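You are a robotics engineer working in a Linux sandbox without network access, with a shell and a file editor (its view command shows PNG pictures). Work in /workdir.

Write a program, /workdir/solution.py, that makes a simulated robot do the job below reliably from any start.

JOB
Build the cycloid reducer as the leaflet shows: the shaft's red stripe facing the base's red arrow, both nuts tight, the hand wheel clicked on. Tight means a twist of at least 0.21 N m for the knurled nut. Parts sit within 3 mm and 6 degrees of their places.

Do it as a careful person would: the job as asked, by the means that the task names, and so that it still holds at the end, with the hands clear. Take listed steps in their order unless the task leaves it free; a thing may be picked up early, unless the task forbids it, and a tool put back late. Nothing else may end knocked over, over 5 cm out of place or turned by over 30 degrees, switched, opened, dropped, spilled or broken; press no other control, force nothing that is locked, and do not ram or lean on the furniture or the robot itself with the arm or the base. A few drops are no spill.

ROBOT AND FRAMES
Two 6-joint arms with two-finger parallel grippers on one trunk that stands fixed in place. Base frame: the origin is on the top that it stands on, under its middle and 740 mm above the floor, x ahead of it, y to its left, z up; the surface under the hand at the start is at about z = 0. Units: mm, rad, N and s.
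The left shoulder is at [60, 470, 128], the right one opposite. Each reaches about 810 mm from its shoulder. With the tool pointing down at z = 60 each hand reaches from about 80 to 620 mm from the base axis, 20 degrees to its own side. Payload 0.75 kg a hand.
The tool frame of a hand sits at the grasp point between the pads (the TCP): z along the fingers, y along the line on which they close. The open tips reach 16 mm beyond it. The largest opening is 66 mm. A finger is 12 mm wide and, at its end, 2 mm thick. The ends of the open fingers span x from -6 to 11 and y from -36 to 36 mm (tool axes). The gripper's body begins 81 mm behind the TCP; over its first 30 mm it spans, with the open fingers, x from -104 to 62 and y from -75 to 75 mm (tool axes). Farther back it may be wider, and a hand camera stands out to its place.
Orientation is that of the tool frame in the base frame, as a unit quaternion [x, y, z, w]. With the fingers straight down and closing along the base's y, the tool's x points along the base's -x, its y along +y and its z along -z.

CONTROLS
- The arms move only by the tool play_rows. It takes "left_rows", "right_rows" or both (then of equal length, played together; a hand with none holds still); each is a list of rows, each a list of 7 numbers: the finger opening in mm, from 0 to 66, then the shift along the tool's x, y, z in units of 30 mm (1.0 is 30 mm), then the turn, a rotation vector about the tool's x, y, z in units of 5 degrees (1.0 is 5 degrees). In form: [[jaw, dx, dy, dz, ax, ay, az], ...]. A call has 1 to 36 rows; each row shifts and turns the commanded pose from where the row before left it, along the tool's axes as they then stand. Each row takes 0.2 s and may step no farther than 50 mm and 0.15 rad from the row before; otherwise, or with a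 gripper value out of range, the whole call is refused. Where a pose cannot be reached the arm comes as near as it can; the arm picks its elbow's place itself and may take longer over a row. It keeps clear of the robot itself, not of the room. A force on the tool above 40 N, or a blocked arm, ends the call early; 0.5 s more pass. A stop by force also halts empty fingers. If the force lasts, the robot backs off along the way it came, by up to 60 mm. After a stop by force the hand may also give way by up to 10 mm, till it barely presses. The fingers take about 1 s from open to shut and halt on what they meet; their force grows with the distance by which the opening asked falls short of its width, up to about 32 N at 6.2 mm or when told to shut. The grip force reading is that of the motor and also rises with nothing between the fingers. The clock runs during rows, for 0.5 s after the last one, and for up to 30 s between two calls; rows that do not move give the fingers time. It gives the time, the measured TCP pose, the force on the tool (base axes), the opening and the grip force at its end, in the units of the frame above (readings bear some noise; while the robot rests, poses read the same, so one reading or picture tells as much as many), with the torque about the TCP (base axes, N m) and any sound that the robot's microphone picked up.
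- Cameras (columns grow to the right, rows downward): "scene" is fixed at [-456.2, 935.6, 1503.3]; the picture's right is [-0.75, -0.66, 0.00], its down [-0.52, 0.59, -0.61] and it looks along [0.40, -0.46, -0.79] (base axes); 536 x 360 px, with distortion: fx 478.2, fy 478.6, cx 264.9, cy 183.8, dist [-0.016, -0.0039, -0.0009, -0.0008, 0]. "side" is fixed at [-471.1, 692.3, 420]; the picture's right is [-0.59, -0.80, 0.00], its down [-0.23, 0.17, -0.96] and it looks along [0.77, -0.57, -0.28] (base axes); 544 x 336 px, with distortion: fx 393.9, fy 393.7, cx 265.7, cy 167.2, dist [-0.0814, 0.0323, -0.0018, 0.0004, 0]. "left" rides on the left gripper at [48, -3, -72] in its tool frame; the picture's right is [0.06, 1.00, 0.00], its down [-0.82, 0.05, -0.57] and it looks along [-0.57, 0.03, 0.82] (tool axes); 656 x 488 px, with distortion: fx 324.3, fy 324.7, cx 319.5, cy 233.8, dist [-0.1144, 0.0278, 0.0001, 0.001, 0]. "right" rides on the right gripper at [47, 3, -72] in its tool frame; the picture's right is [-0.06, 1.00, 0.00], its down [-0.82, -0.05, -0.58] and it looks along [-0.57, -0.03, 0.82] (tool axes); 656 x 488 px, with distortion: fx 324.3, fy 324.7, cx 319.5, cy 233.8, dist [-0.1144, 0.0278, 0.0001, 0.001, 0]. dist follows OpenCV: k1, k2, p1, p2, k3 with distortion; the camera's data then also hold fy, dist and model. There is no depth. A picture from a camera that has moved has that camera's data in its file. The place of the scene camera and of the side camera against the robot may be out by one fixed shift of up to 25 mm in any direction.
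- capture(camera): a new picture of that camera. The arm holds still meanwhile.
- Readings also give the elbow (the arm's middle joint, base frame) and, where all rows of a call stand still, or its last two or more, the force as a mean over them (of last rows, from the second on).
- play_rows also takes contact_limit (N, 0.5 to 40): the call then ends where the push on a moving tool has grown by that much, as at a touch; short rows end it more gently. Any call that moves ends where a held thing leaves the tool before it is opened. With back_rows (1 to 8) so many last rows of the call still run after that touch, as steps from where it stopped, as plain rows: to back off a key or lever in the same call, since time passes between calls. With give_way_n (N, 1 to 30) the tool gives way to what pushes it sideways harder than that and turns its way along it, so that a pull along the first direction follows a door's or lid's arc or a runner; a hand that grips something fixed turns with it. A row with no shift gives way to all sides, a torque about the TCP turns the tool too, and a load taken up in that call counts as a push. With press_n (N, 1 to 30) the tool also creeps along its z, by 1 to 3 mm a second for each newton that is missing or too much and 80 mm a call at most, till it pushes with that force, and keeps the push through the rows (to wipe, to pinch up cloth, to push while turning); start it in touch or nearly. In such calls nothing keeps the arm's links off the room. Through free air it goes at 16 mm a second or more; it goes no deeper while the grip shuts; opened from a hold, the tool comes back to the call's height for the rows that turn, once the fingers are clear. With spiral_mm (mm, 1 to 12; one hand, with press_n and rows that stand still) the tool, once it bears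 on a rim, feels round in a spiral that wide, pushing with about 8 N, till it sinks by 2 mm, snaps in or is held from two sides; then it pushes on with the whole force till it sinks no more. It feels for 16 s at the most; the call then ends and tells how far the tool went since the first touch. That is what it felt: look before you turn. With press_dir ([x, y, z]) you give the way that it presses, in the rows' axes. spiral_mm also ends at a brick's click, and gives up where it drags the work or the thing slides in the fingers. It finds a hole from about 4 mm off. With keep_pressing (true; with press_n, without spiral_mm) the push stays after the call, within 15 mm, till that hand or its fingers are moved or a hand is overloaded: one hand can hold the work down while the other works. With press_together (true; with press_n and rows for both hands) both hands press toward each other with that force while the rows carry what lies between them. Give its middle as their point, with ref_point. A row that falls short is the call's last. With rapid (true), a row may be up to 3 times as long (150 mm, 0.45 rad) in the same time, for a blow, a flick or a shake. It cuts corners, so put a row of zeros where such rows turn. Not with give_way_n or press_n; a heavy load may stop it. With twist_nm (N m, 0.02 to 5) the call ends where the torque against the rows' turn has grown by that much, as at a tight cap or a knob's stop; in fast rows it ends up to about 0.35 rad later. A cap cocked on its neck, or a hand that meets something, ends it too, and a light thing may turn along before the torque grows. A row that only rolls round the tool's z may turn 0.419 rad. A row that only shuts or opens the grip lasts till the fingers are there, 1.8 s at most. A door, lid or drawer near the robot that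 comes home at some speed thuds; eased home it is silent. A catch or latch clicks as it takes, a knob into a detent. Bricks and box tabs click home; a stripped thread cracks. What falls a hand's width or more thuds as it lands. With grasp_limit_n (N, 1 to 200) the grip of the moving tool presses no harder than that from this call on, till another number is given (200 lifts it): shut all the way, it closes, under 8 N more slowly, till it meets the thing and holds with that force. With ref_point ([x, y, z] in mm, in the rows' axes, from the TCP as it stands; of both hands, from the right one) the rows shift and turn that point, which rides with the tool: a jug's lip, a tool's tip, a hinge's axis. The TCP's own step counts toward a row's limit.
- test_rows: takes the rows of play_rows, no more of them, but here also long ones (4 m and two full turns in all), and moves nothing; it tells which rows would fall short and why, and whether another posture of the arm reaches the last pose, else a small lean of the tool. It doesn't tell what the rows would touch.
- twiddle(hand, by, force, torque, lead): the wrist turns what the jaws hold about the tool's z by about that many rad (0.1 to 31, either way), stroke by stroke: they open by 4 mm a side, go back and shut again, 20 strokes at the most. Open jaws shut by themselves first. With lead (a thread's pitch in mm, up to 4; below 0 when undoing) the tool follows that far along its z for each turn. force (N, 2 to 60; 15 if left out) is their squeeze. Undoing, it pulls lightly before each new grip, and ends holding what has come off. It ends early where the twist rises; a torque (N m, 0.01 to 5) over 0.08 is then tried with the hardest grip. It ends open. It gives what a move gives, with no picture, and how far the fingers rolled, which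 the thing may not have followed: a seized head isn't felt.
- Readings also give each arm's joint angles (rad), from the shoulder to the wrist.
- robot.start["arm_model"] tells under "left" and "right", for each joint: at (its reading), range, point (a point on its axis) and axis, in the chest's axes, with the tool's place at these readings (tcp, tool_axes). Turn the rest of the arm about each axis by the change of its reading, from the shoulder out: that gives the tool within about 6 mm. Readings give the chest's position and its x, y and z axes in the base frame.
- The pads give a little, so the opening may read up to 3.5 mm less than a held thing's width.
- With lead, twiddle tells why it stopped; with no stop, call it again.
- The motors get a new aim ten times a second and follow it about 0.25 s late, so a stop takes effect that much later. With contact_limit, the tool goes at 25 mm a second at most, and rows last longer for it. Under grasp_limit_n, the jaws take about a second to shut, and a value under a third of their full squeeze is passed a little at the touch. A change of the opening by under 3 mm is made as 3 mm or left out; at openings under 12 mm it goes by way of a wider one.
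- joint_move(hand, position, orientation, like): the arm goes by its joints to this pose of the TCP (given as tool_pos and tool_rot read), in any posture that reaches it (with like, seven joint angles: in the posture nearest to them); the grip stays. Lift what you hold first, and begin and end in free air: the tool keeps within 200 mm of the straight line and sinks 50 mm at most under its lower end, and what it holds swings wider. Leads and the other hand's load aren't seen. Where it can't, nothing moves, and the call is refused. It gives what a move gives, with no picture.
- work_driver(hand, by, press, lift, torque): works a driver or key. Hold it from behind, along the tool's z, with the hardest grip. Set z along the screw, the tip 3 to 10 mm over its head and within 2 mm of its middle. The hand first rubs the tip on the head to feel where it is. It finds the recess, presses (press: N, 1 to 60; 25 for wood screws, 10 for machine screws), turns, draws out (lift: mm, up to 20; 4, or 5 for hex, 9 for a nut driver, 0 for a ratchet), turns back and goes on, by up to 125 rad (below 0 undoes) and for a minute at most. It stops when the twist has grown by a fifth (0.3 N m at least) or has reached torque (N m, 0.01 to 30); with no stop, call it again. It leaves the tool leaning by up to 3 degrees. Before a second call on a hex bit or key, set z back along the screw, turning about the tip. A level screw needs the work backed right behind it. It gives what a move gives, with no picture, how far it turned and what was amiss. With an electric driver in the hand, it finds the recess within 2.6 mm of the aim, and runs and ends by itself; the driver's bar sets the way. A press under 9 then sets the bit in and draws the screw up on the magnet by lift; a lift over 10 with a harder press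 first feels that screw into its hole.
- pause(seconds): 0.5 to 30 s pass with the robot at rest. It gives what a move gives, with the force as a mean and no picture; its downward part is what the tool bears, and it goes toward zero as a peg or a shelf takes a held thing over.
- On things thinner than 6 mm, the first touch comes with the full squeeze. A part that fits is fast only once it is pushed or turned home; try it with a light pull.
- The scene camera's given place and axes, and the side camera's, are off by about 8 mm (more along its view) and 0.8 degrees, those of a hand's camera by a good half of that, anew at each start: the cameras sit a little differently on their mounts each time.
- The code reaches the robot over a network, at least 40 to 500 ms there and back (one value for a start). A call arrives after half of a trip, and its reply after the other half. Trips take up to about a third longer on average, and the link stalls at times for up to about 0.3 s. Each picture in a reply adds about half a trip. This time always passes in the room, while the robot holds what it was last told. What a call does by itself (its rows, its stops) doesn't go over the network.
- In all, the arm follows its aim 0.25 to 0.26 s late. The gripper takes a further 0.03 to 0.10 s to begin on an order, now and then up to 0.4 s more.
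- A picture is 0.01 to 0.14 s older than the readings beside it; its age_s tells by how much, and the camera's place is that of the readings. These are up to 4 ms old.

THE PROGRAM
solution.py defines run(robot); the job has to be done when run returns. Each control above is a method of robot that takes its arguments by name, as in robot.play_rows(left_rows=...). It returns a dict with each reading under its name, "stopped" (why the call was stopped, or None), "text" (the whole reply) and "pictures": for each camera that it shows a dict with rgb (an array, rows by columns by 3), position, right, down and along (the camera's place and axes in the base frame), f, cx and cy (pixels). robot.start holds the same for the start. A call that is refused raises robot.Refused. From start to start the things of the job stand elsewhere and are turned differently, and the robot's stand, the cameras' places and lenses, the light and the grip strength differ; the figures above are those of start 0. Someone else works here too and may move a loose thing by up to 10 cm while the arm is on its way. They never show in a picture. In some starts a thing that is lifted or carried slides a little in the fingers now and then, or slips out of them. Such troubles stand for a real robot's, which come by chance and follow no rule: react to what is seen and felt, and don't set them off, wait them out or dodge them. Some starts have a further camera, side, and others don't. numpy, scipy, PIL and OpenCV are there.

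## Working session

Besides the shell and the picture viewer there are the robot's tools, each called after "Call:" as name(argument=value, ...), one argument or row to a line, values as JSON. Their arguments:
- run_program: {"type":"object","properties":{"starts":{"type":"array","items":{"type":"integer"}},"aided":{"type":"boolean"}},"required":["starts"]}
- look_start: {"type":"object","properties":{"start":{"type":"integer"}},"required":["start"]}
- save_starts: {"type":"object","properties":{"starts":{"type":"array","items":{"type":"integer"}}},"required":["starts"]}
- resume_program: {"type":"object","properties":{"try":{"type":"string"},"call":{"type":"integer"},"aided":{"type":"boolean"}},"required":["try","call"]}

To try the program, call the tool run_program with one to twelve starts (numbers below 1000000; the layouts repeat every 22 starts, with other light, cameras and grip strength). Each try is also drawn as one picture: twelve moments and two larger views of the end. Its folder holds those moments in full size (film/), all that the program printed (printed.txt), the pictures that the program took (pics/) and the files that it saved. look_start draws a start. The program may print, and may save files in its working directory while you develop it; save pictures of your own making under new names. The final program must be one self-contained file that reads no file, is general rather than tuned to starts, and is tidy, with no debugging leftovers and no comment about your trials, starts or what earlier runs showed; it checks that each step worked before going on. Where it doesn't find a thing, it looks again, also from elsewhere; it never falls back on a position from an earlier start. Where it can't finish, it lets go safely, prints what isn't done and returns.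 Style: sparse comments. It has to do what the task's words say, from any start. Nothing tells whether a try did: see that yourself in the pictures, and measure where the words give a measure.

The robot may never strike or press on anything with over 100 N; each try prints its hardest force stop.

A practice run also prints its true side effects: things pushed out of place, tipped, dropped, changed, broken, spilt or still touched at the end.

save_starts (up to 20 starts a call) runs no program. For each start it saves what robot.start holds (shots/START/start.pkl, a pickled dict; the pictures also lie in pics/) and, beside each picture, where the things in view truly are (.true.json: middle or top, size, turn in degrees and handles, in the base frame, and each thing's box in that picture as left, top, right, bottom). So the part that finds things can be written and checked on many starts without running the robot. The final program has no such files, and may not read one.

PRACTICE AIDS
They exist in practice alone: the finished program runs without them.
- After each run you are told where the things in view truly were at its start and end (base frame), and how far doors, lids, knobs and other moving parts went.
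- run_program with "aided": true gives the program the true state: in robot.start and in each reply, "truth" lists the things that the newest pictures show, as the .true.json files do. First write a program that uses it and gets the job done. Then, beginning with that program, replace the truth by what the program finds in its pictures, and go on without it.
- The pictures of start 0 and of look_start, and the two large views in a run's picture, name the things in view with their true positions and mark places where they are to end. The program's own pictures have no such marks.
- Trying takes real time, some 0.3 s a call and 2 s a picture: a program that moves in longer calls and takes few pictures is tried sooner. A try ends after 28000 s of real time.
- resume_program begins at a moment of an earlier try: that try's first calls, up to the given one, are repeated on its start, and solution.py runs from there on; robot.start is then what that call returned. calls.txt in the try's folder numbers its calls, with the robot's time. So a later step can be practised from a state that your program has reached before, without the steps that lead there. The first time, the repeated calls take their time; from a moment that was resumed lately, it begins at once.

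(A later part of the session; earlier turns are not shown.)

```bash
cd /workdir; ls; wc -l src/*.py dev/*.py; cat solution.py; cat src/00_geom.py src/30_arm.py
```

```text
dev
pics
runs
shots
solution.py
src
start0
tmp
  111 src/00_geom.py
  253 src/10_vision.py
   88 src/20_parts.py
  194 src/30_arm.py
  100 src/40_find.py
  110 src/41_spot.py
  180 src/50_plan.py
  155 src/60_cell.py
  164 src/70_hold.py
  192 src/80_job.py
   44 dev/basem.py
  144 dev/core.py
   73 dev/dry.py
   25 dev/kin1.py
   96 dev/lib0.py
   10 dev/mont.py
  119 dev/vis0.py
 2058 total
import os; os.environ['OMP_NUM_THREADS']=os.environ['OPENBLAS_NUM_THREADS']='1'
import sys; sys.path.insert(0,'/workdir/dev')
from core import *
def run(robot):
    robot=REC[0]=Rec(robot)
    try:
        job=Job(robot); job.build()
        for arm in job.arms: job.park(arm)
    except Trouble as t: print('TROUBLE',t)
    finally: robot.save()
"""Builds the cycloid reducer with two arms, guided by the hand cameras. Units: mm, N; angles as named."""
import itertools
import math

import cv2
import numpy as np
from scipy import ndimage
from scipy.optimize import least_squares, linear_sum_assignment
from scipy.spatial.transform import Rotation

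norm = np.linalg.norm


class Trouble(Exception):
    """A step did not work."""


# ---------------------------------------------------------------- geometry

def rx(a):
    c, s = math.cos(a), math.sin(a)
    return np.array([[1, 0, 0], [0, c, -s], [0, s, c]])


def ry(a):
    c, s = math.cos(a), math.sin(a)
    return np.array([[c, 0, s], [0, 1, 0], [-s, 0, c]])


def rz(a):
    c, s = math.cos(a), math.sin(a)
    return np.array([[c, -s, 0], [s, c, 0], [0, 0, 1]])


def rotation(vector):
    return cv2.Rodrigues(np.asarray(vector, float))[0]


def rotvec(R):
    return Rotation.from_matrix(R).as_rotvec()


def frame(p=(0, 0, 0), R=np.eye(3)):
    T = np.eye(4)
    T[:3, :3], T[:3, 3] = R, p
    return T


def inv(T):
    return frame(-T[:3, :3].T @ T[:3, 3], T[:3, :3].T)


def apply(T, X):
    return np.asarray(X, float) @ T[:3, :3].T + T[:3, 3]


def twist(x):
    """The pose for a shift in mm and a rotation vector in degrees."""
    return frame(x[:3], rotation(np.radians(x[3:6])))


def untwist(T):
    return np.r_[T[:3, 3], np.degrees(rotvec(T[:3, :3]))]


def shifted(T, x=0.0, y=0.0, z=0.0):
    return frame((x, y, z)) @ T


def heading(T):
    return math.atan2(T[1, 0], T[0, 0])


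def lean(T):
    """Degrees between a pose's z axis and the vertical."""
    return math.degrees(math.acos(np.clip(T[2, 2], -1, 1)))


def levelled(T, z=0.0):
    return frame((T[0, 3], T[1, 3], z), rz(heading(T)))


def azimuth(v):
    return math.atan2(v[1], v[0])


def tipped(v, angle):
    """The rotation that swings a downward axis toward the level direction v."""
    return rotation(np.array([v[1], -v[0], 0]) * angle / max(math.hypot(v[0], v[1]), 1e-9))


def wrap(a, period=2 * math.pi):
    return (a + period / 2) % period - period / 2


def polar(r, a):
    return np.array([r * math.cos(a), r * math.sin(a)])


def downward(yaw, tilt=0.0):
    """Tool axes with the fingers down, tipped by `tilt` toward `yaw`; the camera is on the far side from `yaw`."""
    return rz(yaw) @ ry(math.pi - tilt)


def between(A, B, step=30.0, turn=0.11):
    """Poses along the straight way from A (left out) to B."""
    spin = rotvec(A[:3, :3].T @ B[:3, :3])
    way = B[:3, 3] - A[:3, 3]
    n = int(max(norm(way) / step, norm(spin) / turn)) + 1
    return [frame(A[:3, 3] + way * i / n, A[:3, :3] @ rotation(spin * i / n)) for i in range(1, n + 1)]


# ---------------------------------------------------------------- arms

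OPEN = 66.0
JOINT_RANGE = np.array([(-2.9, 2.9), (-1.5, 1.38), (0.3, 2.84), (-2.9, 2.9), (0.3, 2.14), (-2.98, 2.98)])


class Arm:
    """One arm. Poses given to it are true ones: it allows for its reading errors and for the joints' friction."""

    def __init__(self, robot, name):
        self.robot, self.name, self.side = robot, name, 1 if name == "left" else -1
        model = robot.start["arm_model"][name]
        points = np.array(model["point"])
        self.shoulder = points[1] + robot.start["chest position"]
        self.links = norm(np.diff([points[1], points[3], points[5], model["tcp"]], axis=0), axis=1)
        self.errors = np.zeros(10)
        self.drag = np.zeros((2, 6))
        self.read(robot.start)
        self.aim, self.lost, self.jaw = self.q.copy(), True, min(OPEN, self.gap)
        picture = robot.start["pictures"][name]
        self.lens = Lens(picture)
        self.listed_mount = self.mount = inv(self.fk(self.q)) @ camera_pose(picture)
        self.mount_fits = []
        self.check_mount(View(self, picture))

    def fk(self, q):
        upper = rz(q[0]) @ ry(q[1])
        fore = upper @ ry(q[2])
        hand = fore @ rz(q[3]) @ ry(q[4]) @ rz(q[5])
        return frame(self.shoulder + self.links @ [upper[:, 2], fore[:, 2], hand[:, 2]], hand)

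    def ik(self, T):
        upper, fore, hand = self.links
        w = T[:3, 3] - hand * T[:3, 2] - self.shoulder
        elbow = math.acos(np.clip((w @ w - upper ** 2 - fore ** 2) / (2 * upper * fore), -1, 1))
        waist = math.atan2(w[1], w[0])
        shoulder = (math.atan2(math.hypot(w[0], w[1]), w[2])
                    - math.atan2(fore * math.sin(elbow), upper + fore * math.cos(elbow)))
        R = (rz(waist) @ ry(shoulder + elbow)).T @ T[:3, :3]
        return np.array([waist, shoulder, elbow, math.atan2(R[1, 2], R[0, 2]), math.acos(np.clip(R[2, 2], -1, 1)),
                         math.atan2(R[2, 1], -R[2, 0])])

    @staticmethod
    def load(q):
        """Roughly the weight that bears on each joint."""
        pitch = q[1] + q[2]
        hand = ry(pitch) @ rz(q[3]) @ ry(q[4])
        elbow = math.sin(pitch) + 0.25 * hand[0, 2]
        return np.array([0, elbow + 1.4 * math.sin(q[1]), elbow, -math.sin(pitch) * hand[1, 2], -hand[2, 0], 0])

    def bend(self, q, errors=None):
        errors = self.errors if errors is None else errors
        return errors[:6] + np.r_[0, errors[6:], 0] * self.load(q)

    def true_pose(self, q, errors=None):
        return self.fk(q + self.bend(q, errors))

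    def joints(self, T):
        q = self.ik(T)
        return q - self.bend(q - self.bend(q))

    def slack(self, T):
        """Radians by which the joints keep inside their ranges at this pose."""
        q = self.joints(T)
        return min((q - JOINT_RANGE[:, 0]).min(), (JOINT_RANGE[:, 1] - q).min())

    def read(self, reply):
        self.reply = reply
        turn = Rotation.from_quat(reply[self.name + "_tool_rot"]).as_matrix()
        self.q = self.ik(frame(reply[self.name + "_tool_pos"], turn))
        self.gap = reply[self.name + "_finger_gap"]
        return reply

    @property
    def pose(self):
        return self.true_pose(self.q)

    def look(self):
        return View(self, self.robot.capture(camera=self.name)["pictures"][self.name])

    def eased(self, T):
        """The pose, tipped outward about the TCP as far as the arm needs to reach it."""
        tip = tipped(T[:3, 3] - self.shoulder, 0.02)
        for _ in range(45):
            q = self.joints(T)
            if q[2] > JOINT_RANGE[2, 0] and q[4] < JOINT_RANGE[4, 1]:
                break
            T = frame(T[:3, 3], tip @ T[:3, :3])
        return T

    def arc(self, A, B):
        """Poses from A to B on a swing about the waist, the wrist rolling the way that its range allows."""
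        def spun(T, waist, roll):
            return frame(self.shoulder, rz(waist)) @ frame(-self.shoulder) @ T @ frame(R=rz(roll))
        a, b = self.ik(A)[[0, 5]], self.ik(B)[[0, 5]]
        A0, B0 = spun(A, *-a), spun(B, *-b)
        spin = rotvec(A0[:3, :3].T @ B0[:3, :3])
        radius = max(norm(T[:2, 3] - self.shoulder[:2]) for T in (A, B))
        length = math.hypot(norm(B0[:3, 3] - A0[:3, 3]), radius * (b[0] - a[0]))
        n = int(max(length / 38, (norm(spin) + abs(b[0] - a[0] - b[1] + a[1])) / 0.125, abs(b[1] - a[1]) / 0.2)) + 1
        poses = []
        for t in np.r_[(np.arange(n) + 0.4) / n, 1 - 0.15 / n, 1]:
            T = frame(A0[:3, 3] + t * (B0[:3, 3] - A0[:3, 3]), A0[:3, :3] @ rotation(t * spin))
            poses.append(self.eased(spun(T, *(a + t * (b - a)))))
        return poses

    def lag(self, q):
        """How far each joint trails its aim when it rises (first row) and when it falls."""
        weight = self.load(q)[1]
        middle = np.array([0, 2 + 11 * weight, 6, 0, 0, 0])
        half = np.array([3, 7 + 6.4 * abs(weight), 8.5, 2.5, 4, 3])
        return np.array([middle - half, middle + half]) / 1000 + self.drag

    def play(self, aims, jaws=None, **options):
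        rows, T = [], self.fk(self.aim)
        for aim, jaw in zip(aims, jaws or [self.jaw] * len(aims)):
            for step in between(T, self.fk(aim), 49, 0.145):
                d = untwist(inv(T) @ step)
                rows.append([float(v) for v in (jaw, *d[:3] / 30, *d[3:] / 5)])
                T = step
            self.aim, self.jaw = aim, jaw
        for i in range(0, len(rows), 36):
            reply = self.read(self.robot.play_rows(**{self.name + "_rows": rows[i:i + 36]}, **options))
            if reply["stopped"] or "out of reach" in reply["text"]:
                self.aim, self.lost = self.q - self.lag(self.q).mean(0), True
                return False
        return True

    def resync(self):
        """Makes the commanded pose known again."""
        self.aim = self.q - self.lag(self.q).mean(0)
        T = self.fk(self.aim)
        self.read(self.robot.joint_move(hand=self.name, position=T[:3, 3].tolist(),
                                        orientation=Rotation.from_matrix(T[:3, :3]).as_quat().tolist()))
        self.lost = False

    def lead(self, goals):
        """Aims that pull the joints through these angles against their friction."""
        aims, at, trail = [], self.q, self.q - self.aim
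        for q in goals:
            lag = self.lag(q)
            trail = np.where(q > at + 0.0008, lag[0], np.where(q < at - 0.0008, lag[1], np.clip(trail, *lag)))
            at = np.where(abs(q - at) > 0.0008, q, at)
            aims.append(at - trail)
        return aims

    def follow(self, poses, jaw=None, **options):
        """Moves through the poses and comes to rest; False if the move was cut short."""
        if self.lost:
            self.resync()
        self.jaw = self.jaw if jaw is None else jaw
        goals = [self.joints(T) for T in poses]
        aims = self.lead(goals)
        return self.play(aims + [aims[-1]] * 2 + [goals[-1] - self.lag(goals[-1]).mean(0)], **options)

    def settle(self, goal, point=(0, 0, 16), within=0.45, height=1.5, turn=1.0, tries=6):
        """Corrects by the readings till a point of the tool is where `goal` puts it."""
        q = self.joints(goal)
        for _ in range(tries):
            miss = apply(self.pose, point) - apply(goal, point)
            if norm(miss[:2]) < within and abs(miss[2]) < height and norm(untwist(inv(goal) @ self.pose)[3:]) < turn:
                break
            error = q - self.q
            if not self.follow([goal]):
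                return False
            pulled = abs(error) > 0.0008
            self.drag[(error < 0).astype(int), np.arange(6)] += pulled * np.clip(0.6 * (self.q - q), -0.004, 0.004)
        return True

    def glide(self, goal, step=8.0, jaw=None):
        return self.follow([self.eased(T) for T in between(self.pose, goal, step)], jaw)

    def grip(self, jaw, **options):
        return self.play([self.aim], [jaw], **options)

    def release(self, jaw, rise):
        """Stops pushing, opens and rises."""
        if self.lost:
            self.resync()
        slack = self.q - self.lag(self.q).mean(0)
        self.play([slack] * 3, [self.jaw, self.jaw, jaw])
        return self.glide(shifted(self.pose, z=rise), 10)

    def check_mount(self, view):
        """Refines where the camera sits by the fingers' outline."""
        shifts = sorted(itertools.product((-4, 0, 4), (-4, 0, 4), (-8, 0, 8)), key=norm)
        spread = (5, 3, 5, 0.3, 0.3, 0.3)
        starts = [(*s, 0, 0, 0) for s in (shifts[:1] if self.mount_fits else shifts)]
        fit = view.search(Fingers(view.gap), view.tool, spread, starts, 0.9, (14, 10, 6, 4, 3, 2))
        if fit.score > 0.8:
            self.mount_fits.append(untwist(inv(self.listed_mount) @ inv(fit.pose) @ view.camera))
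            self.mount = self.listed_mount @ twist(np.median(self.mount_fits, axis=0))
```

```bash
cd /workdir; cat src/70_hold.py src/80_job.py
```

```text
# ---------------------------------------------------------------- a part in the hand

class Hold:
    """A part between the fingers. `held` is its pose in the tool's frame, `base` the base's as this hand last saw it."""

    def __init__(self, cell, arm, kind, held):
        self.cell, self.arm, self.kind, self.held = cell, arm, kind, held
        self.base, self.seated, self.width = cell.base, None, arm.gap

    @property
    def pose(self):
        return self.arm.pose @ self.held

    @property
    def load(self):
        return apply(self.held, np.vstack([ring(r, z0, (x, y), 12)[:, :3] for x, y, r, z0, z1 in self.kind.shape.solids]))

    def gone(self):
        return self.arm.gap < self.width - 5

    def best_turn(self, goal, rise, symmetry):
        """Of the equal turns of a goal, the one that suits the arm best, and its cost."""
        turns = 2 * math.pi / symmetry * np.arange(symmetry) if symmetry else YAWS
        hull, obstacles = hand_points(self.kind.width + 6), self.cell.obstacles()
        costs = [pose_cost(self.arm, goal @ frame(R=rz(a)) @ inv(self.held), hull, obstacles, rise) for a in turns]
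        return turns[np.argmin(costs)], min(costs)

    def sight_part(self, view):
        """Finds the part in the fingers, also where it has slid or swung."""
        kind, axis = self.kind, self.held[:3, 2]
        across = np.cross((0, 1, 0), axis) / norm(np.cross((0, 1, 0), axis))
        pads = frame(apply(self.held, (0, 0, kind.grip + 4)), np.c_[across, np.cross(axis, across), axis])
        shape = Posed(kind.shape, inv(pads) @ self.held)
        spin = {SHAFT: 5, DISC: 4, BAR: 0.8}.get(kind, 0)
        fit = view.search(shape, view.tool @ pads, (1.5, 0.6, 1.5, 0.8, 3, spin), nearby(1.5)[:5], 0.75, (8, 5, 3, 2, 2))
        if fit.score < 0.65:
            slides = sorted(itertools.product(range(-8, 21, 4), range(-18, 19, 6)), key=lambda s: abs(s[0]) + abs(s[1]))
            slid = view.search(shape, view.tool @ pads, (4, 0.6, 10, 0.8, 12, spin),
                               [(0, 0, z, 0, swing, 0) for z, swing in slides], 0.8, (8, 5, 3, 2, 2))
            fit = slid if slid.score > fit.score + 0.12 else fit
        note("  held", fit.x, round(fit.score, 2), fit.count)
        if fit.score > 0.35:
            self.held = inv(view.tool) @ fit.pose @ shape.T
        view.hide(kind.shape.solids, view.tool @ self.held)

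    def sight(self):
        """From one picture: the part's pose in the fingers and the base's. False if the base isn't there."""
        if self.gone():
            raise Trouble(f"the {self.kind.name} slipped out of the fingers")
        view = self.cell.look(self.arm)
        self.sight_part(view)
        fit = view.search(self.cell.shape, self.base, (3, 3, 2, 1, 1, 1), nearby(4), 0.55, (8, 5, 3, 2, 2))
        note("  base", fit.x, round(fit.score, 2), fit.count)
        if fit.score > 0.35:
            self.base = fit.pose
        note("  foot", self.foot(), self.arm.reply[self.arm.name + "_force"])
        return fit.score > 0.35

    def tool(self, z, aside=(0, 0), turn=0.0):
        """The tool's pose that has the part's foot at this height over its seat."""
        at = frame((*(self.seated[:2, 3] + aside), z), self.seated[:3, :3] @ rz(turn))
        return self.base @ at @ inv(self.held)

    def foot(self):
        return (inv(self.base) @ self.pose)[:3, 3] - (*self.seated[:2, 3], 0)

    def settle(self, z, aside=(0, 0), within=0.4):
        self.arm.settle(self.tool(z, aside), self.held[:3, 3], within, 1.5, 0.35 if self.kind in (DISC, BAR) else 1, 7)

    def line_up(self, seat):
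        """Brings the part to just over its first gate."""
        arm, cell = self.arm, self.cell
        for _ in range(3):
            self.base, rise = cell.base, seat.top + 8 - seat.z
            turn, cost = self.best_turn(self.base @ seat.pose, rise, self.kind.symmetry)
            if cost >= NEVER and self.kind is SHAFT:
                turn, cost = self.best_turn(self.base @ seat.pose, rise, 0)
            if cost >= NEVER:
                raise Trouble(f"the {self.kind.name} can't be put in as it is held")
            self.seated = seat.pose @ frame(R=rz(turn))
            on_axis = -seat.pose[:2, 3] * (seat.top > seat.gates[0])
            cell.travel(arm, self.tool(seat.top + 14, on_axis), load=self.load)
            if self.sight():
                break
            cell.find_base_again(arm, self.load)
        else:
            raise Trouble("the base can't be seen from over its seat")
        if norm(untwist(inv(cell.base) @ self.base)[[0, 1, 5]]) > 3:
            cell.base = levelled(self.base)
        if seat.top > seat.gates[0]:
            arm.glide(self.tool(seat.top + 5, on_axis))
            self.settle(seat.top + 5, on_axis, 1.2)
            arm.glide(self.tool(seat.gates[0] + 9, on_axis))
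            self.sight()
        arm.glide(self.tool(seat.gates[0] + 3), 5)
        self.settle(seat.gates[0] + 3)
        note("  lined up", self.foot(), "cost", round(cost, 1))

    def feel(self, gate, radius):
        """Bears lightly on a rim and circles outward on it."""
        rock = math.radians(radius) if self.kind in (DISC, BAR) else 0
        self.arm.follow([self.tool(gate - 3, polar(radius * t, 15 * t), rock * t * math.sin(9 * t)) for t in np.linspace(0, 1, 28)])

    def lower(self, gate, floor):
        """Takes the part down through a gate; True once the picture shows it past."""
        for radius in (0, 0, 2, 3.5):
            if radius:
                self.feel(gate, radius)
            self.arm.glide(self.tool(max(gate - 7, floor - 3)), 3)
            self.sight()
            if self.foot()[2] < gate - 3.2:
                return True
            note("  BLOCKED at", gate)
            self.arm.glide(self.tool(gate + 5))
            self.sight()
            self.settle(gate + 2.5)
        return False

    def put_in(self, seat):
        for gate in seat.gates:
            if not self.lower(gate, seat.z):
                raise Trouble(f"the {self.kind.name} won't go in")
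        for push in (2.5, 6):
            if self.foot()[2] > seat.z + 1.2:
                self.arm.glide(self.tool(seat.z - push), 4)
                self.sight()
        if self.foot()[2] > seat.z + 3.5:
            raise Trouble(f"the {self.kind.name} sticks above its seat")
        self.release()

    def release(self, by=7):
        self.arm.release(min(OPEN, self.kind.width + by), self.kind.height - self.kind.grip + 10)

    def screw_on(self, seat):
        arm = self.arm
        start = arm.q[5]
        arm.follow([self.tool(seat.gates[0] + 3, turn=a) for a in np.linspace(0, start + 2.6, 2 + int((start + 2.6) / 0.13))])
        self.seated = self.seated @ frame(R=rz(start + 2.6))
        self.sight()
        self.settle(seat.gates[0] + 3)
        arm.glide(self.tool(seat.gates[0] - 4), 3)
        self.sight()
        arm.follow([self.tool(seat.gates[0] - 4.5, turn=-a) for a in np.linspace(0, 5.2, 41)])
        note("  first turn", arm.reply["text"])
        self.sight()
        for _ in range(7):
            reply = arm.read(arm.robot.twiddle(hand=arm.name, by=25, lead=1.25, torque=0.3))
            arm.aim, arm.lost, arm.jaw = arm.q - arm.lag(arm.q).mean(0), True, min(OPEN, arm.gap)
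            note("  twiddle", reply["stopped"], reply["text"])
            self.sight()
            if reply["stopped"] or self.foot()[2] < seat.z + 0.5:
                break
        self.release()

    def click_on(self, seat):
        arm = self.arm
        for z in (100, 94, 88, 82, 76, 70):
            done = arm.glide(self.tool(z), 3)
            note("  press", z, done, arm.reply["text"])
            self.sight()
            if "click" in arm.reply["text"] or not done:
                break
        self.release()

# ---------------------------------------------------------------- the job

class Job(Cell):
    def __init__(self, robot):
        super().__init__(robot)
        self.steps, self.hold, self.last_seen = seats(), None, {}

    def close_on(self, arm, goal, kind, over):
        above = shifted(goal, z=over + 6)
        arm.glide(above, 12, min(OPEN, kind.width + 14))
        arm.settle(above, within=2, height=4, turn=2)
        if not arm.glide(goal):
            raise Trouble(f"the fingers were stopped on their way to the {kind.name}")
        arm.settle(goal, within=0.8, height=1.2)
        arm.grip(0)
        note("  miss", untwist(inv(goal) @ arm.pose), "gap", arm.gap, "force", arm.reply[arm.name + "_grip_force"])
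        if not kind.width - 5 < arm.gap < kind.width + 2:
            arm.release(min(OPEN, kind.width + 14), over + 10)
            raise Trouble(f"the {kind.name} was missed")

    def pick(self, part, move):
        arm, kind = move.arm, part.kind
        over = kind.height - kind.grip
        part.failed.append((arm, move.yaw, move.tilt))
        self.travel(arm, shifted(grasp_pose(kind, part.pose[:3, 3], move.yaw, move.tilt), z=over + 30), OPEN)
        view = self.look(arm)
        spots = spot_parts(view, [kind], part.at, 20)
        if not spots:
            self.loose.remove(part)
            self.last_seen[kind] = part.at
            raise Trouble(f"the {kind.name} is not where it was")
        spread = (3, 3, 1.2, 0, 0, 5 if kind.symmetry else 0)
        fit = view.fit(kind.shape, max(spots, key=lambda s: s.merit).pose, spread, (3, 2, 2))
        note("pick", kind.name, arm.name, np.degrees([move.yaw, move.tilt]), "off", fit.pose[:3, 3] - part.pose[:3, 3], "score", fit.score)
        yaw = move.yaw + (wrap(heading(fit.pose) - heading(part.pose), math.pi) if kind is BAR else 0)
        part.pose = fit.pose
        self.close_on(arm, grasp_pose(kind, part.pose[:3, 3], yaw, move.tilt), kind, over)
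        held = inv(arm.pose) @ part.pose
        held[1, 3] = 0
        self.loose.remove(part)
        if kind is BAR and part.pose[2, 3] > 6:
            self.fixed = np.vstack([self.fixed, part.columns() - (0, 0, -6, 6)])
        self.hold = Hold(self, arm, kind, held)

    def free_places(self, radius):
        obstacles = self.obstacles()
        places = np.array(list(itertools.product(range(100, 461, 20), range(-500, 501, 20))), float)
        return places, (norm(places[:, None] - obstacles[:, :2], axis=2) - obstacles[:, 2]).min(1) - radius

    def set_down(self, goal=None):
        """Stands the held part on the table: at the goal, or else on a free place near the hand."""
        hold, arm = self.hold, self.hold.arm
        if goal is None:
            places, room = self.free_places(hold.kind.radius)
            far = norm(places - arm.shoulder[:2], axis=1)
            merit = np.minimum(room, 45) - 0.05 * norm(places - arm.pose[:2, 3], axis=1) - np.maximum(abs(far - 400) - 130, 0)
            goal = frame((*places[merit.argmax()], 0))
        goal = goal @ frame(R=rz(hold.best_turn(goal, 20, 0)[0]))
        self.travel(arm, shifted(goal @ inv(hold.held), z=14), load=hold.load)
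        if hold.gone():
            raise Trouble(f"the {hold.kind.name} slipped out of the fingers")
        hold.sight_part(self.look(arm))
        arm.glide(shifted(goal @ inv(hold.held), z=-2.5), 3)
        note("  set down", hold.pose[:3, 3] - goal[:3, 3])
        self.loose.append(Part(hold.kind, levelled(hold.pose)))
        hold.release(12)
        self.hold = None

    def shaft_error(self, arm):
        """From a picture: the angle by which the stripe is off the arrow, and where the shaft's foot is."""
        view = self.look(arm)
        base = view.search(self.shape, self.base, (3, 3, 2, 1, 1, 1), nearby(4), 0.55, (8, 5, 3, 2, 2))
        seat = base.pose @ self.steps[1][0].pose
        fit = view.search(SHAFT_END, seat, (1.5, 1.5, 1, 0, 0, 30), nearby(1.5), 0.8, (8, 5, 3, 2, 2))
        if fit.score < 0.8:
            fits = [view.fit(SHAFT_END, fit.pose @ frame(R=rz(a)), (1.5, 1.5, 1, 0, 0, 20), (5, 3, 2, 2)) for a in YAWS]
            fit = max(fits, key=lambda f: f.score)
        error = wrap(heading(fit.pose) - heading(seat))
        note("  shaft", math.degrees(error), fit.x, round(fit.score, 2), fit.count, "base", round(base.score, 2))
        if base.score < 0.35 or fit.score < 0.6 or fit.count < 30:
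            return None, None
        return error, fit.pose[:3, 3]

    def view_shaft(self):
        arm = self.nearer_arm(self.base[:2, 3])
        for roll in (0, 1.5, -1.5):
            yaw = azimuth(self.base[:2, 3] - arm.shoulder[:2]) + roll
            self.travel(arm, frame((*self.base[:2, 3], SHAFT_TOP + 42), downward(yaw)), OPEN)
            error, foot = self.shaft_error(arm)
            if error is not None:
                return arm, error, foot
            self.find_base_again(arm)
        raise Trouble("the shaft's pointer can't be seen")

    def true_shaft(self, within):
        """Turns the shaft by its end till the stripe faces the arrow."""
        for _ in range(6):
            arm, error, foot = self.view_shaft()
            if abs(error) < math.radians(within):
                return
            foot, hull, obstacles = foot + (0, 0, 13), hand_points(26), self.obstacles()

            def cost(yaw, tilt, turn):
                return 20 * abs(tilt) + 30 * abs(turn + error) + max(
                    pose_cost(arm, grasp_pose(SHAFT, foot, yaw + t * turn, tilt), hull, obstacles, 25) for t in (0, 0.25, 0.5, 0.75, 1))

            yaw, tilt, turn = min(itertools.product(YAWS, TILTS[:5], {-error, np.clip(-error, -1, 1)}), key=lambda c: cost(*c))
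            if cost(yaw, tilt, turn) >= NEVER:
                raise Trouble("the shaft's end is out of reach")
            self.travel(arm, shifted(grasp_pose(SHAFT, foot, yaw, tilt), z=35), OPEN)
            again = self.shaft_error(arm)[1]
            foot = foot if again is None else again + (0, 0, 13)
            self.close_on(arm, grasp_pose(SHAFT, foot, yaw, tilt), SHAFT, 13)
            about = frame(-foot) @ arm.pose
            poses = [frame(foot, rz(a)) @ about for a in np.linspace(0, turn, 3 + int(abs(turn) / 0.1))[1:]]
            arm.follow(poses)
            arm.settle(poses[-1], within=3, height=3, turn=0.7, tries=2)
            arm.release(24, 25)
        raise Trouble("the shaft's stripe does not stay at the arrow")

    def choose(self, free):
        """The next part, its seat and the move; with a place on the table if it must be set down on its way."""
        planner = Planner(self)
        parts = [part for part in self.loose if part.kind is free[0].kind]
        moves = [[planner.to_seat(part, seat) for seat in free] for part in parts]
        costs = np.array([[min(move.cost, RELAY) for move in row] for row in moves])
        i, j = min(zip(*linear_sum_assignment(costs)), key=lambda pair: costs[pair])
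        part, seat, move = parts[i], free[j], moves[i][j]
        if move.cost > RELAY:
            cost, detour, goal = planner.relay(part, seat)
            note("relay", cost, move.cost, goal is not None and goal[:2, 3])
            if cost + 10 < move.cost:
                return part, seat, detour, goal
        if move.cost >= NEVER:
            raise Trouble(f"there is no way to bring the {part.kind.name} to its place")
        return part, seat, move, None

    def step(self, free):
        """Brings one part to one of the free seats, or at least nearer to it."""
        kind = free[0].kind
        if kind in self.last_seen:
            at = self.last_seen.pop(kind)
            self.search(kind, [at, at, *(at + polar(140, a) for a in (0, 2.1, 4.2))])
        if self.lacking(kind) == len(free):
            if not self.search(kind, [np.array(at, float) for at in itertools.product((360, 110), range(-560, 561, 160))]):
                raise Trouble(f"no {kind.name} was found")
        if kind is WHEEL:
            self.true_shaft(2.5)
        part, seat, move, stop = self.choose(free)
        self.pick(part, move)
        if stop is not None:
            return self.set_down(stop)
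        hold = self.hold
        hold.line_up(seat)
        {NUT: hold.screw_on, WHEEL: hold.click_on}.get(kind, hold.put_in)(seat)
        self.hold = None
        self.built.append(seat)
        self.shape = self.shape.plus(kind.shape, seat.pose)
        if kind in (SHAFT, BUSH):
            self.true_shaft(4)

    def free_hands(self):
        """After a mishap: what is still held goes back on the table."""
        hold = self.hold
        if hold is None:
            return
        if not hold.gone():
            if hold.seated is not None and norm(hold.foot()[:2]) < 15:
                hold.arm.glide(shifted(hold.arm.pose, z=max(0, SHAFT_TOP + 8 - hold.foot()[2])))
            return self.set_down()
        self.last_seen[hold.kind], self.hold = hold.pose[:2, 3], None
        hold.arm.glide(shifted(hold.arm.pose, z=20))

    def build(self):
        self.survey()
        dump_job(self)
        self.assemble()

    def assemble(self):
        for step in self.steps:
            mishaps = 0
            while any(seat not in self.built for seat in step):
                try:
                    self.free_hands()
                    self.step([seat for seat in step if seat not in self.built])
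                except (Trouble, self.robot.Refused) as trouble:
                    note("TROUBLE", trouble)
                    mishaps += 1
                    if mishaps > 3:
                        raise
                dump_job(self)
```

```bash
cd /workdir; cat src/10_vision.py src/20_parts.py
```

```text
# ---------------------------------------------------------------- edge models
# An edge row holds a point, its tangent, a point on the inner side, and +1/-1 if that side is the brighter/darker one.
# A solid row is an upright cylinder: x, y, radius, bottom, top.

NO_EDGES = np.zeros((0, 10))


def ring(r, z, at=(0, 0), n=24, bright=0):
    a = (np.arange(n) + 0.5) * 2 * np.pi / n
    fixed = np.tile([at[0], at[1], z, bright], (n, 1))
    return np.c_[at[0] + r * np.cos(a), at[1] + r * np.sin(a), np.full(n, z), -np.sin(a), np.cos(a), 0 * a, fixed]


def line(a, b, inside, n=10, bright=0):
    a, b = np.array(a, float), np.array(b, float)
    t = (np.arange(n) + 0.5) / n
    return np.c_[a + t[:, None] * (b - a), np.tile(np.r_[(b - a) / norm(b - a), inside, bright], (n, 1))]


def outline(corners, z, n):
    P = np.c_[corners, np.full(len(corners), z)]
    return np.vstack([line(a, b, P.mean(0), n) for a, b in zip(P, np.roll(P, -1, axis=0))])


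def flanks(solid, eye):
    x, y, r, z0, z1 = solid
    far = math.hypot(eye[0] - x, eye[1] - y)
    if far < 1.5 * r:
        return NO_EDGES
    toward, half = math.atan2(eye[1] - y, eye[0] - x), math.acos(r / far)
    sides = [polar(r, toward + s * half) + (x, y) for s in (-1, 1)]
    n = int(np.clip((z1 - z0) / 3, 1, 10))
    return np.vstack([line((*p, z0), (*p, z1), (x, y, (z0 + z1) / 2), n) for p in sides])


def unhidden(X, eye, solids):
    """Which points have a free line of sight to the eye."""
    D = eye - X
    rise = np.where(abs(D[:, 2:]) < 1e-6, 1e-6, D[:, 2:])
    ta, tb = (solids[:, 3] + 0.05 - X[:, 2:]) / rise, (solids[:, 4] - 0.05 - X[:, 2:]) / rise
    t0, t1 = np.clip(np.minimum(ta, tb), 0, 1), np.clip(np.maximum(ta, tb), 0, 1)
    rel = solids[None, :, :2] - X[:, None, :2]
    t = np.clip((rel * D[:, None, :2]).sum(2) / np.maximum((D[:, :2] ** 2).sum(1), 1e-9)[:, None], t0, t1)
    miss = norm(rel - t[:, :, None] * D[:, None, :2], axis=2)
    return ~((t1 > t0) & (miss < solids[:, 2] - 0.3)).any(1)


def carried(E, T):
    return np.c_[apply(T, E[:, :3]), E[:, 3:6] @ T[:3, :3].T, apply(T, E[:, 6:9]), E[:, 9]]


class Shape:
    """A body of upright cylinders. `turned` ones show rims and flanks, `plain` ones only hide what is behind."""

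    def __init__(self, turned=(), marks=(), plain=()):
        self.turned = np.array(turned, float).reshape(-1, 5)
        self.plain = np.array(plain, float).reshape(-1, 5)
        self.solids = np.vstack([self.turned, self.plain])
        self.marks = np.vstack([NO_EDGES, *marks])
        rims = [ring(r, z, (x, y), int(16 + 1.2 * r)) for x, y, r, z0, z1 in self.turned for z in (z0, z1)]
        self.fixed = np.vstack([self.marks, *rims])

    def edges(self, eye):
        E = np.vstack([self.fixed, *(flanks(solid, eye) for solid in self.turned)])
        return E[unhidden(E[:, :3], eye, self.solids)]

    def plus(self, other, T):
        """This shape with another one standing upright at T."""
        def moved(solids):
            foot = apply(T, solids[:, [0, 1, 3]])
            return np.c_[foot[:, :2], solids[:, 2], foot[:, 2], solids[:, 4] + T[2, 3]]
        return type(self)(np.vstack([self.turned, moved(other.turned)]), [self.marks, carried(other.marks, T)],
                          np.vstack([self.plain, moved(other.plain)]))


class Posed:
    """A shape at the pose T in another frame."""

    def __init__(self, shape, T):
        self.shape, self.T = shape, T

    def edges(self, eye):
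        return carried(self.shape.edges(apply(inv(self.T), eye)), self.T)


class Fingers:
    """The outline of both fingers in the tool frame."""
    CORNERS = np.array([(12.81, 10.97, -5), (7.77, 0.19, 19.92), (8.33, -0.06, 15.96), (-1.2, -0.1, 15.99),
                        (-19.02, 4.87, -32.97)])

    def __init__(self, gap):
        self.sides = [(self.CORNERS + (0, gap / 2, 0)) * (1, s, 1) for s in (-1, 1)]

    def edges(self, eye):
        lines = []
        for back, front, a, b, inner in self.sides:
            inside = (a + back + inner) / 3
            lines += [line(0.95 * front + 0.05 * back, back, inside, 30, -1),
                      line(0.85 * a + 0.15 * b, 0.9 * b + 0.1 * a, inside, 10, -1),
                      line(0.97 * b + 0.03 * inner, inner, inside, 30, -1)]
        return np.vstack(lines)


# ---------------------------------------------------------------- pictures

class Lens:
    def __init__(self, picture):
        self.f = np.array([picture["f"], picture.get("fy", picture["f"])])
        self.c = np.array([picture["cx"], picture["cy"]])
        self.dist = np.array(picture.get("dist", np.zeros(5)), float)
        h, w = picture["rgb"].shape[:2]
        K = np.array([[self.f[0], 0, self.c[0]], [0, self.f[1], self.c[1]], [0, 0, 1]])
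        pixels = np.dstack(np.meshgrid(np.arange(w), np.arange(h))).reshape(-1, 1, 2).astype(np.float32)
        flat = cv2.undistortPointsIter(pixels, K, self.dist, None, None, (cv2.TERM_CRITERIA_COUNT, 12, 0))
        self.rays = np.dstack([flat.reshape(h, w, 2), np.ones((h, w), np.float32)])

    def project(self, X):
        z = np.maximum(X[:, 2], 1)
        x, y = X[:, 0] / z, X[:, 1] / z
        k1, k2, p1, p2, k3 = self.dist
        r2 = np.minimum(x * x + y * y, 2.5)
        g = 1 + r2 * (k1 + r2 * (k2 + r2 * k3))
        return np.c_[x * g + 2 * p1 * x * y + p2 * (r2 + 2 * x * x),
                     y * g + p1 * (r2 + 2 * y * y) + 2 * p2 * x * y] * self.f + self.c


def camera_pose(picture):
    u, _, v = np.linalg.svd(np.array([picture["right"], picture["down"], picture["along"]]).T)
    return frame(picture["position"], u @ v)


class Fit:
    """A shape's pose as found in a picture; `score` is the share of its edges that are there."""

    def __init__(self, pose, x, score=0.0, count=0, information=None):
        self.pose, self.x, self.score, self.count, self.information = pose, x, score, count, information


class View:
    """A hand camera's picture. `tool` and `camera` are the best guesses of where they truly were."""

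    def __init__(self, arm, picture):
        self.arm, self.lens, self.rgb, self.gap = arm, arm.lens, picture["rgb"], arm.gap
        self.q = arm.ik(camera_pose(picture) @ inv(arm.listed_mount))
        self.soft = cv2.GaussianBlur(np.sqrt(self.rgb.astype(np.float32) + 4), (0, 0), 0.7)
        self.hidden = np.zeros(self.rgb.shape[:2], np.uint8)
        self.tints = None

    @property
    def tool(self):
        return self.arm.true_pose(self.q)

    @property
    def camera(self):
        return self.tool @ self.arm.mount

    def pixels(self, X):
        return self.lens.project(apply(inv(self.camera), X))

    def hide_fingers(self):
        for corners in Fingers(self.gap).sides:
            back, front, a, b, inner = apply(inv(self.arm.mount), corners)
            covered = True
            for p, q in ((back, front), (a, b), (b, inner)):
                normal = np.cross(p, q)
                normal *= np.sign(normal @ (back + a + inner)) / norm(normal)
                covered = covered & (self.lens.rays @ normal.astype(np.float32) > -0.011)
            self.hidden[covered] = 1
        return self

    def silhouette(self, solids, T):
        mask = np.zeros_like(self.hidden)
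        for x, y, r, z0, z1 in solids:
            X = apply(inv(self.camera) @ T, np.vstack([ring(r, z, (x, y))[:, :3] for z in (z0, z1)]))
            if X[:, 2].min() > 5:
                hull = cv2.convexHull(np.round(np.clip(self.lens.project(X), -2000, 2000) * 8).astype(np.int32))
                cv2.fillConvexPoly(mask, hull, 1, shift=3)
        return mask

    def hide(self, solids, T):
        self.hidden |= cv2.dilate(self.silhouette(solids, T), np.ones((7, 7), np.uint8))

    def shows(self, uv, margin=3):
        h, w = self.hidden.shape
        i = np.clip(np.round(uv), 0, (w - 1, h - 1)).astype(int)
        inside = (uv > margin).all(1) & (uv < (w - 1 - margin, h - 1 - margin)).all(1)
        return inside & (self.hidden[i[:, 1], i[:, 0]] == 0)

    def match(self, E, T, reach):
        """For each model edge in sight: the picture's edge near it, the normal and a weight."""
        X = apply(T, E[:, :3])
        uv = self.lens.project(X)
        ok = self.shows(uv) & (X[:, 2] > 20)
        E, uv = E[ok], uv[ok]
        if len(E) < 8:
            return None
        along = self.lens.project(apply(T, E[:, :3] + 0.2 * E[:, 3:6])) - uv
        along /= np.maximum(norm(along, axis=1), 1e-9)[:, None]
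        out = np.c_[along[:, 1], -along[:, 0]]
        out *= np.where(((uv - self.lens.project(apply(T, E[:, 6:9]))) * out).sum(1) < 0, -1, 1)[:, None]
        steps = np.arange(-reach - 1.5, reach + 1.51, 0.5)
        profile = 0
        for k in (-1, 0, 1):
            P = (uv[:, None] + steps[None, :, None] * out[:, None] + k * along[:, None]).astype(np.float32)
            profile = profile + cv2.remap(self.soft, P, None, cv2.INTER_LINEAR, borderMode=cv2.BORDER_REPLICATE) / 3
        slope, steps = profile[:, 2:] - profile[:, :-2], steps[1:-1]
        light = slope.mean(2)
        colour = norm(slope - light[..., None], axis=2)
        m = np.where(E[:, 9:] == 0, np.sqrt(light ** 2 + 2 * colour ** 2), np.maximum(-light * E[:, 9:], 0))
        peak = (m[:, 1:-1] >= m[:, :-2]) & (m[:, 1:-1] > m[:, 2:])
        merit = np.where(peak, m[:, 1:-1], 0) * np.exp(-0.5 * (steps[1:-1] / (0.7 * reach)) ** 2)
        i, j = np.arange(len(E)), merit.argmax(1) + 1
        a, b, c = m[i, j - 1], m[i, j], m[i, j + 1]
        weight = np.where(merit.max(1) > 0, np.clip((b - 0.08) / 0.3, 0, 1), 0)
        offset = np.where(weight > 0, steps[j] + 0.25 * (a - c) / np.minimum(a - 2 * b + c, -1e-6), 0)
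        return E[:, :3], uv + offset[:, None] * out, out, weight

    def fit(self, shape, guess, spread, reaches=(6, 4, 3, 2, 2), start=None):
        """Lays a shape's edges on the picture's. `spread` is how far the guess may be off along and about its axes."""
        spread = np.array(spread, float)
        free = np.flatnonzero(spread)
        prior = 1 / spread[free] ** 2
        x = np.zeros(6) if start is None else np.array(start, float)
        seen_from = inv(self.camera) @ guess
        for reach in reaches:
            T = seen_from @ twist(x)
            found = self.match(shape.edges(inv(T)[:3, 3]), T, reach)
            if found is None:
                return Fit(guess, x)
            X, uv, out, weight = found
            tries = [x, *(x + 0.01 * np.eye(6)[free])]
            r, *others = [((self.lens.project(apply(seen_from @ twist(y), X)) - uv) * out).sum(1) for y in tries]
            J = (np.array(others) - r).T / 0.01
            step = np.zeros(len(free))
            for i in range(6):
                W = weight / (1 + ((r + J @ step) / max(0.6, 0.5 * reach * 0.8 ** i)) ** 2) ** 2
                step = -np.linalg.solve((J.T * W) @ J + np.diag(prior), (J.T * W) @ r + prior * x[free])
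            x[free] += step
        good = (weight > 0.3) & (abs(r + J @ step) < 0.8)
        return Fit(guess @ twist(x), x, good.mean(), len(good), (J.T * W) @ J)

    def search(self, shape, guess, spread, starts, enough, reaches=(10, 7, 4, 3, 2, 2)):
        """The best fit from several starting points."""
        best = Fit(guess, np.zeros(6))
        for start in starts:
            fit = self.fit(shape, guess, spread, reaches, start)
            if fit.score * min(1, fit.count / 40) > best.score * min(1, best.count / 40):
                best = fit
            if best.score > enough:
                break
        return best


# ---------------------------------------------------------------- the kit
# The base's frame: the origin lies on the table under the bearing seat, x runs along the studs, the arrow is at -y.

PINS = [polar(50, k * math.pi / 4) for k in range(8)]
STUDS = [np.array([-80.0, 0]), np.array([80.0, 0])]
PLATE = [(99.7, 66), (-99.7, 66), (-99.7, -77.8), (99.7, -77.8)]
THROW = 3.0
CAM = (0, -THROW)


class BaseShape(Shape):
    def edges(self, eye):
        sides = []
        for a, b in zip(PLATE, PLATE[1:] + PLATE[:1]):
            faces_eye = (b[0] - a[0]) * (eye[1] - a[1]) < (b[1] - a[1]) * (eye[0] - a[0])
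            z = 5.3 if faces_eye else 13.6
            sides.append(line((*a, z), (*b, z), (0, 0, z), 30))
        E = np.vstack(sides)
        return np.vstack([super().edges(eye), E[unhidden(E[:, :3], eye, self.solids)]])


def bare_base():
    marks = [ring(21, 18.8, n=48, bright=1), ring(15.25, 18.8, n=40, bright=-1)]
    marks += [line((0, -57, 13.6), (x, -70, 13.6), (0, -66, 13.6), 8) for x in (-7.1, 7.1)]
    marks += [ring(3.35, 88, at, 14) for at in STUDS]
    plain = [(*at, 4, 13.6, 88) for at in STUDS]
    for at in PINS:
        marks += [ring(4, 48.2, at, 14, 1), ring(6.15, 32, at, 16, 1)]
        plain += [(*at, 4, 32, 48.2), (*at, 6.15, 13.6, 32)]
    return BaseShape(marks=marks, plain=plain)


def lobes(z, n=112):
    """The disc's cycloid outline, with a valley toward +x."""
    t = (np.arange(n) + 0.5) * 2 * np.pi / n
    path = 50 * np.exp(1j * t) - THROW * np.exp(8j * t)
    along = 50j * np.exp(1j * t) - 8j * THROW * np.exp(8j * t)
    along /= abs(along)
    path += 7.6j * along
    return np.c_[path.real, path.imag, np.full(n, z), along.real, along.imag, 0 * t, np.tile((0, 0, z, 0), (n, 1))]


class Kind:
    """A sort of part, upright with its foot at z = 0.

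    `share` of its picture has its colour, around the height `middle`; it waits at the height `level`. The fingers
    close on `width` with their tips at the height `grip`. `symmetry` counts its equal turns, 0 for a round one.
    """

    def __init__(self, name, shape, colour, share, middle, height, radius, width=0, grip=0, count=1, symmetry=0, level=0):
        self.name, self.shape, self.colour, self.share, self.middle = name, shape, colour, share, middle
        self.height, self.radius, self.width, self.grip = height, radius, width, grip
        self.count, self.symmetry, self.level = count, symmetry, level


BEARING = Kind("bearing", Shape([(0, 0, 15, 1, 17)], [ring(6.15, 17), ring(8.8, 18), ring(12.6, 18, n=32)]),
               "blue", 0.15, middle=18, height=18, radius=15, width=30, grip=9)
POINTER = outline([(0, -4.55), (2.95, 3.1), (-2.95, 3.1)], 88, 10)
SHAFT_END = Shape(marks=[POINTER, ring(6, 86.8, n=20)], plain=[(0, 0, 6, 70, 86.8)])
SHAFT = Kind("shaft", Shape([(0, 0, 6, 43.4, 86.8)],
                            [ring(19, 19, CAM, 48), ring(10, 42.4, CAM, 28, 1),
                             outline([(0, -21.2), (4.6, -13.9), (-4.6, -13.9)], 19, 6), POINTER],
                            [(0, 0, 6, 0, 17), (*CAM, 19, 17, 19), (*CAM, 10, 19, 42.4)]),
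             "steel", 0.4, middle=23, height=88, radius=19, width=12, grip=62, symmetry=1)
ROLLER = Kind("roller", Shape([(0, 0, 7, 1, 17)], [ring(4.25, 17, n=16)]),
              "yellow", 0.5, middle=11, height=18, radius=7, width=14, grip=5, count=8)
BUSH = Kind("bush", Shape([(0, 0, 14, 0.5, 23.5)], [ring(10.4, 22.7, n=28)]),
            "white", 0.2, middle=23, height=24, radius=14, width=28, grip=11)
DISC = Kind("disc", Shape([(0, 0, 19.6, 9.6, 23)], [lobes(9.5), ring(13.6, 24, n=32)], [(0, 0, 40.5, 0.5, 9.5)]),
            "red", 0.7, middle=7, height=24, radius=46, width=39, grip=13, symmetry=7)
TUBE = Kind("tube", Shape([(0, 0, 9, 0.7, 47.3)], [ring(4.35, 47.3, n=16)]),
            "blue", 0.7, middle=27, height=48, radius=9, width=18, grip=33, count=2)
BAR = Kind("bar", Shape(marks=[outline([(94, 18), (-94, 18), (-94, -18), (94, -18)], 10, 24), ring(9.5, 10, n=32),
                               *(ring(4.5, 10, at, 20) for at in STUDS)],
                        plain=[(x, 0, 18, 0, 10) for x in range(-76, 77, 19)]),
           "grey", 0.7, middle=5, height=10, radius=96, width=36, grip=2.5, symmetry=2, level=12)
GUIDE = Kind("guide", Shape([(0, 0, 9.1, 0.7, 10), (0, 0, 14, 10.3, 21.3)], [ring(6.3, 21.3, n=20)]),
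             "yellow", 0.6, middle=16, height=22, radius=14, width=28, grip=12.5)
NUT = Kind("nut", Shape([(0, 0, 13.8, 5, 15.7)], [ring(3.95, 16.2, n=16)]),
           "black", 0.5, middle=12, height=17, radius=14, width=28, grip=6, count=2)
WHEEL = Kind("wheel", Shape([(0, 0, 10.6, 0.5, 16), (0, 0, 19, 16, 25)], [ring(16.7, 28.5, n=36)]),
             "green", 0.6, middle=22, height=29, radius=19, width=38, grip=15)
STAND = Kind("stand", Shape(marks=[outline([(30.2, 18.3), (-30.2, 18.3), (-30.2, -18.3), (30.2, -18.3)], 21, 14), ring(6, 21)],
                            plain=[(x, y, 11, 0, 21) for x in (-20, 0, 20) for y in (-8, 8)]),
             "white", 0.6, middle=19, height=22, radius=36, symmetry=2)
KINDS = (BEARING, SHAFT, ROLLER, BUSH, DISC, TUBE, BAR, GUIDE, NUT, WHEEL, STAND)
```

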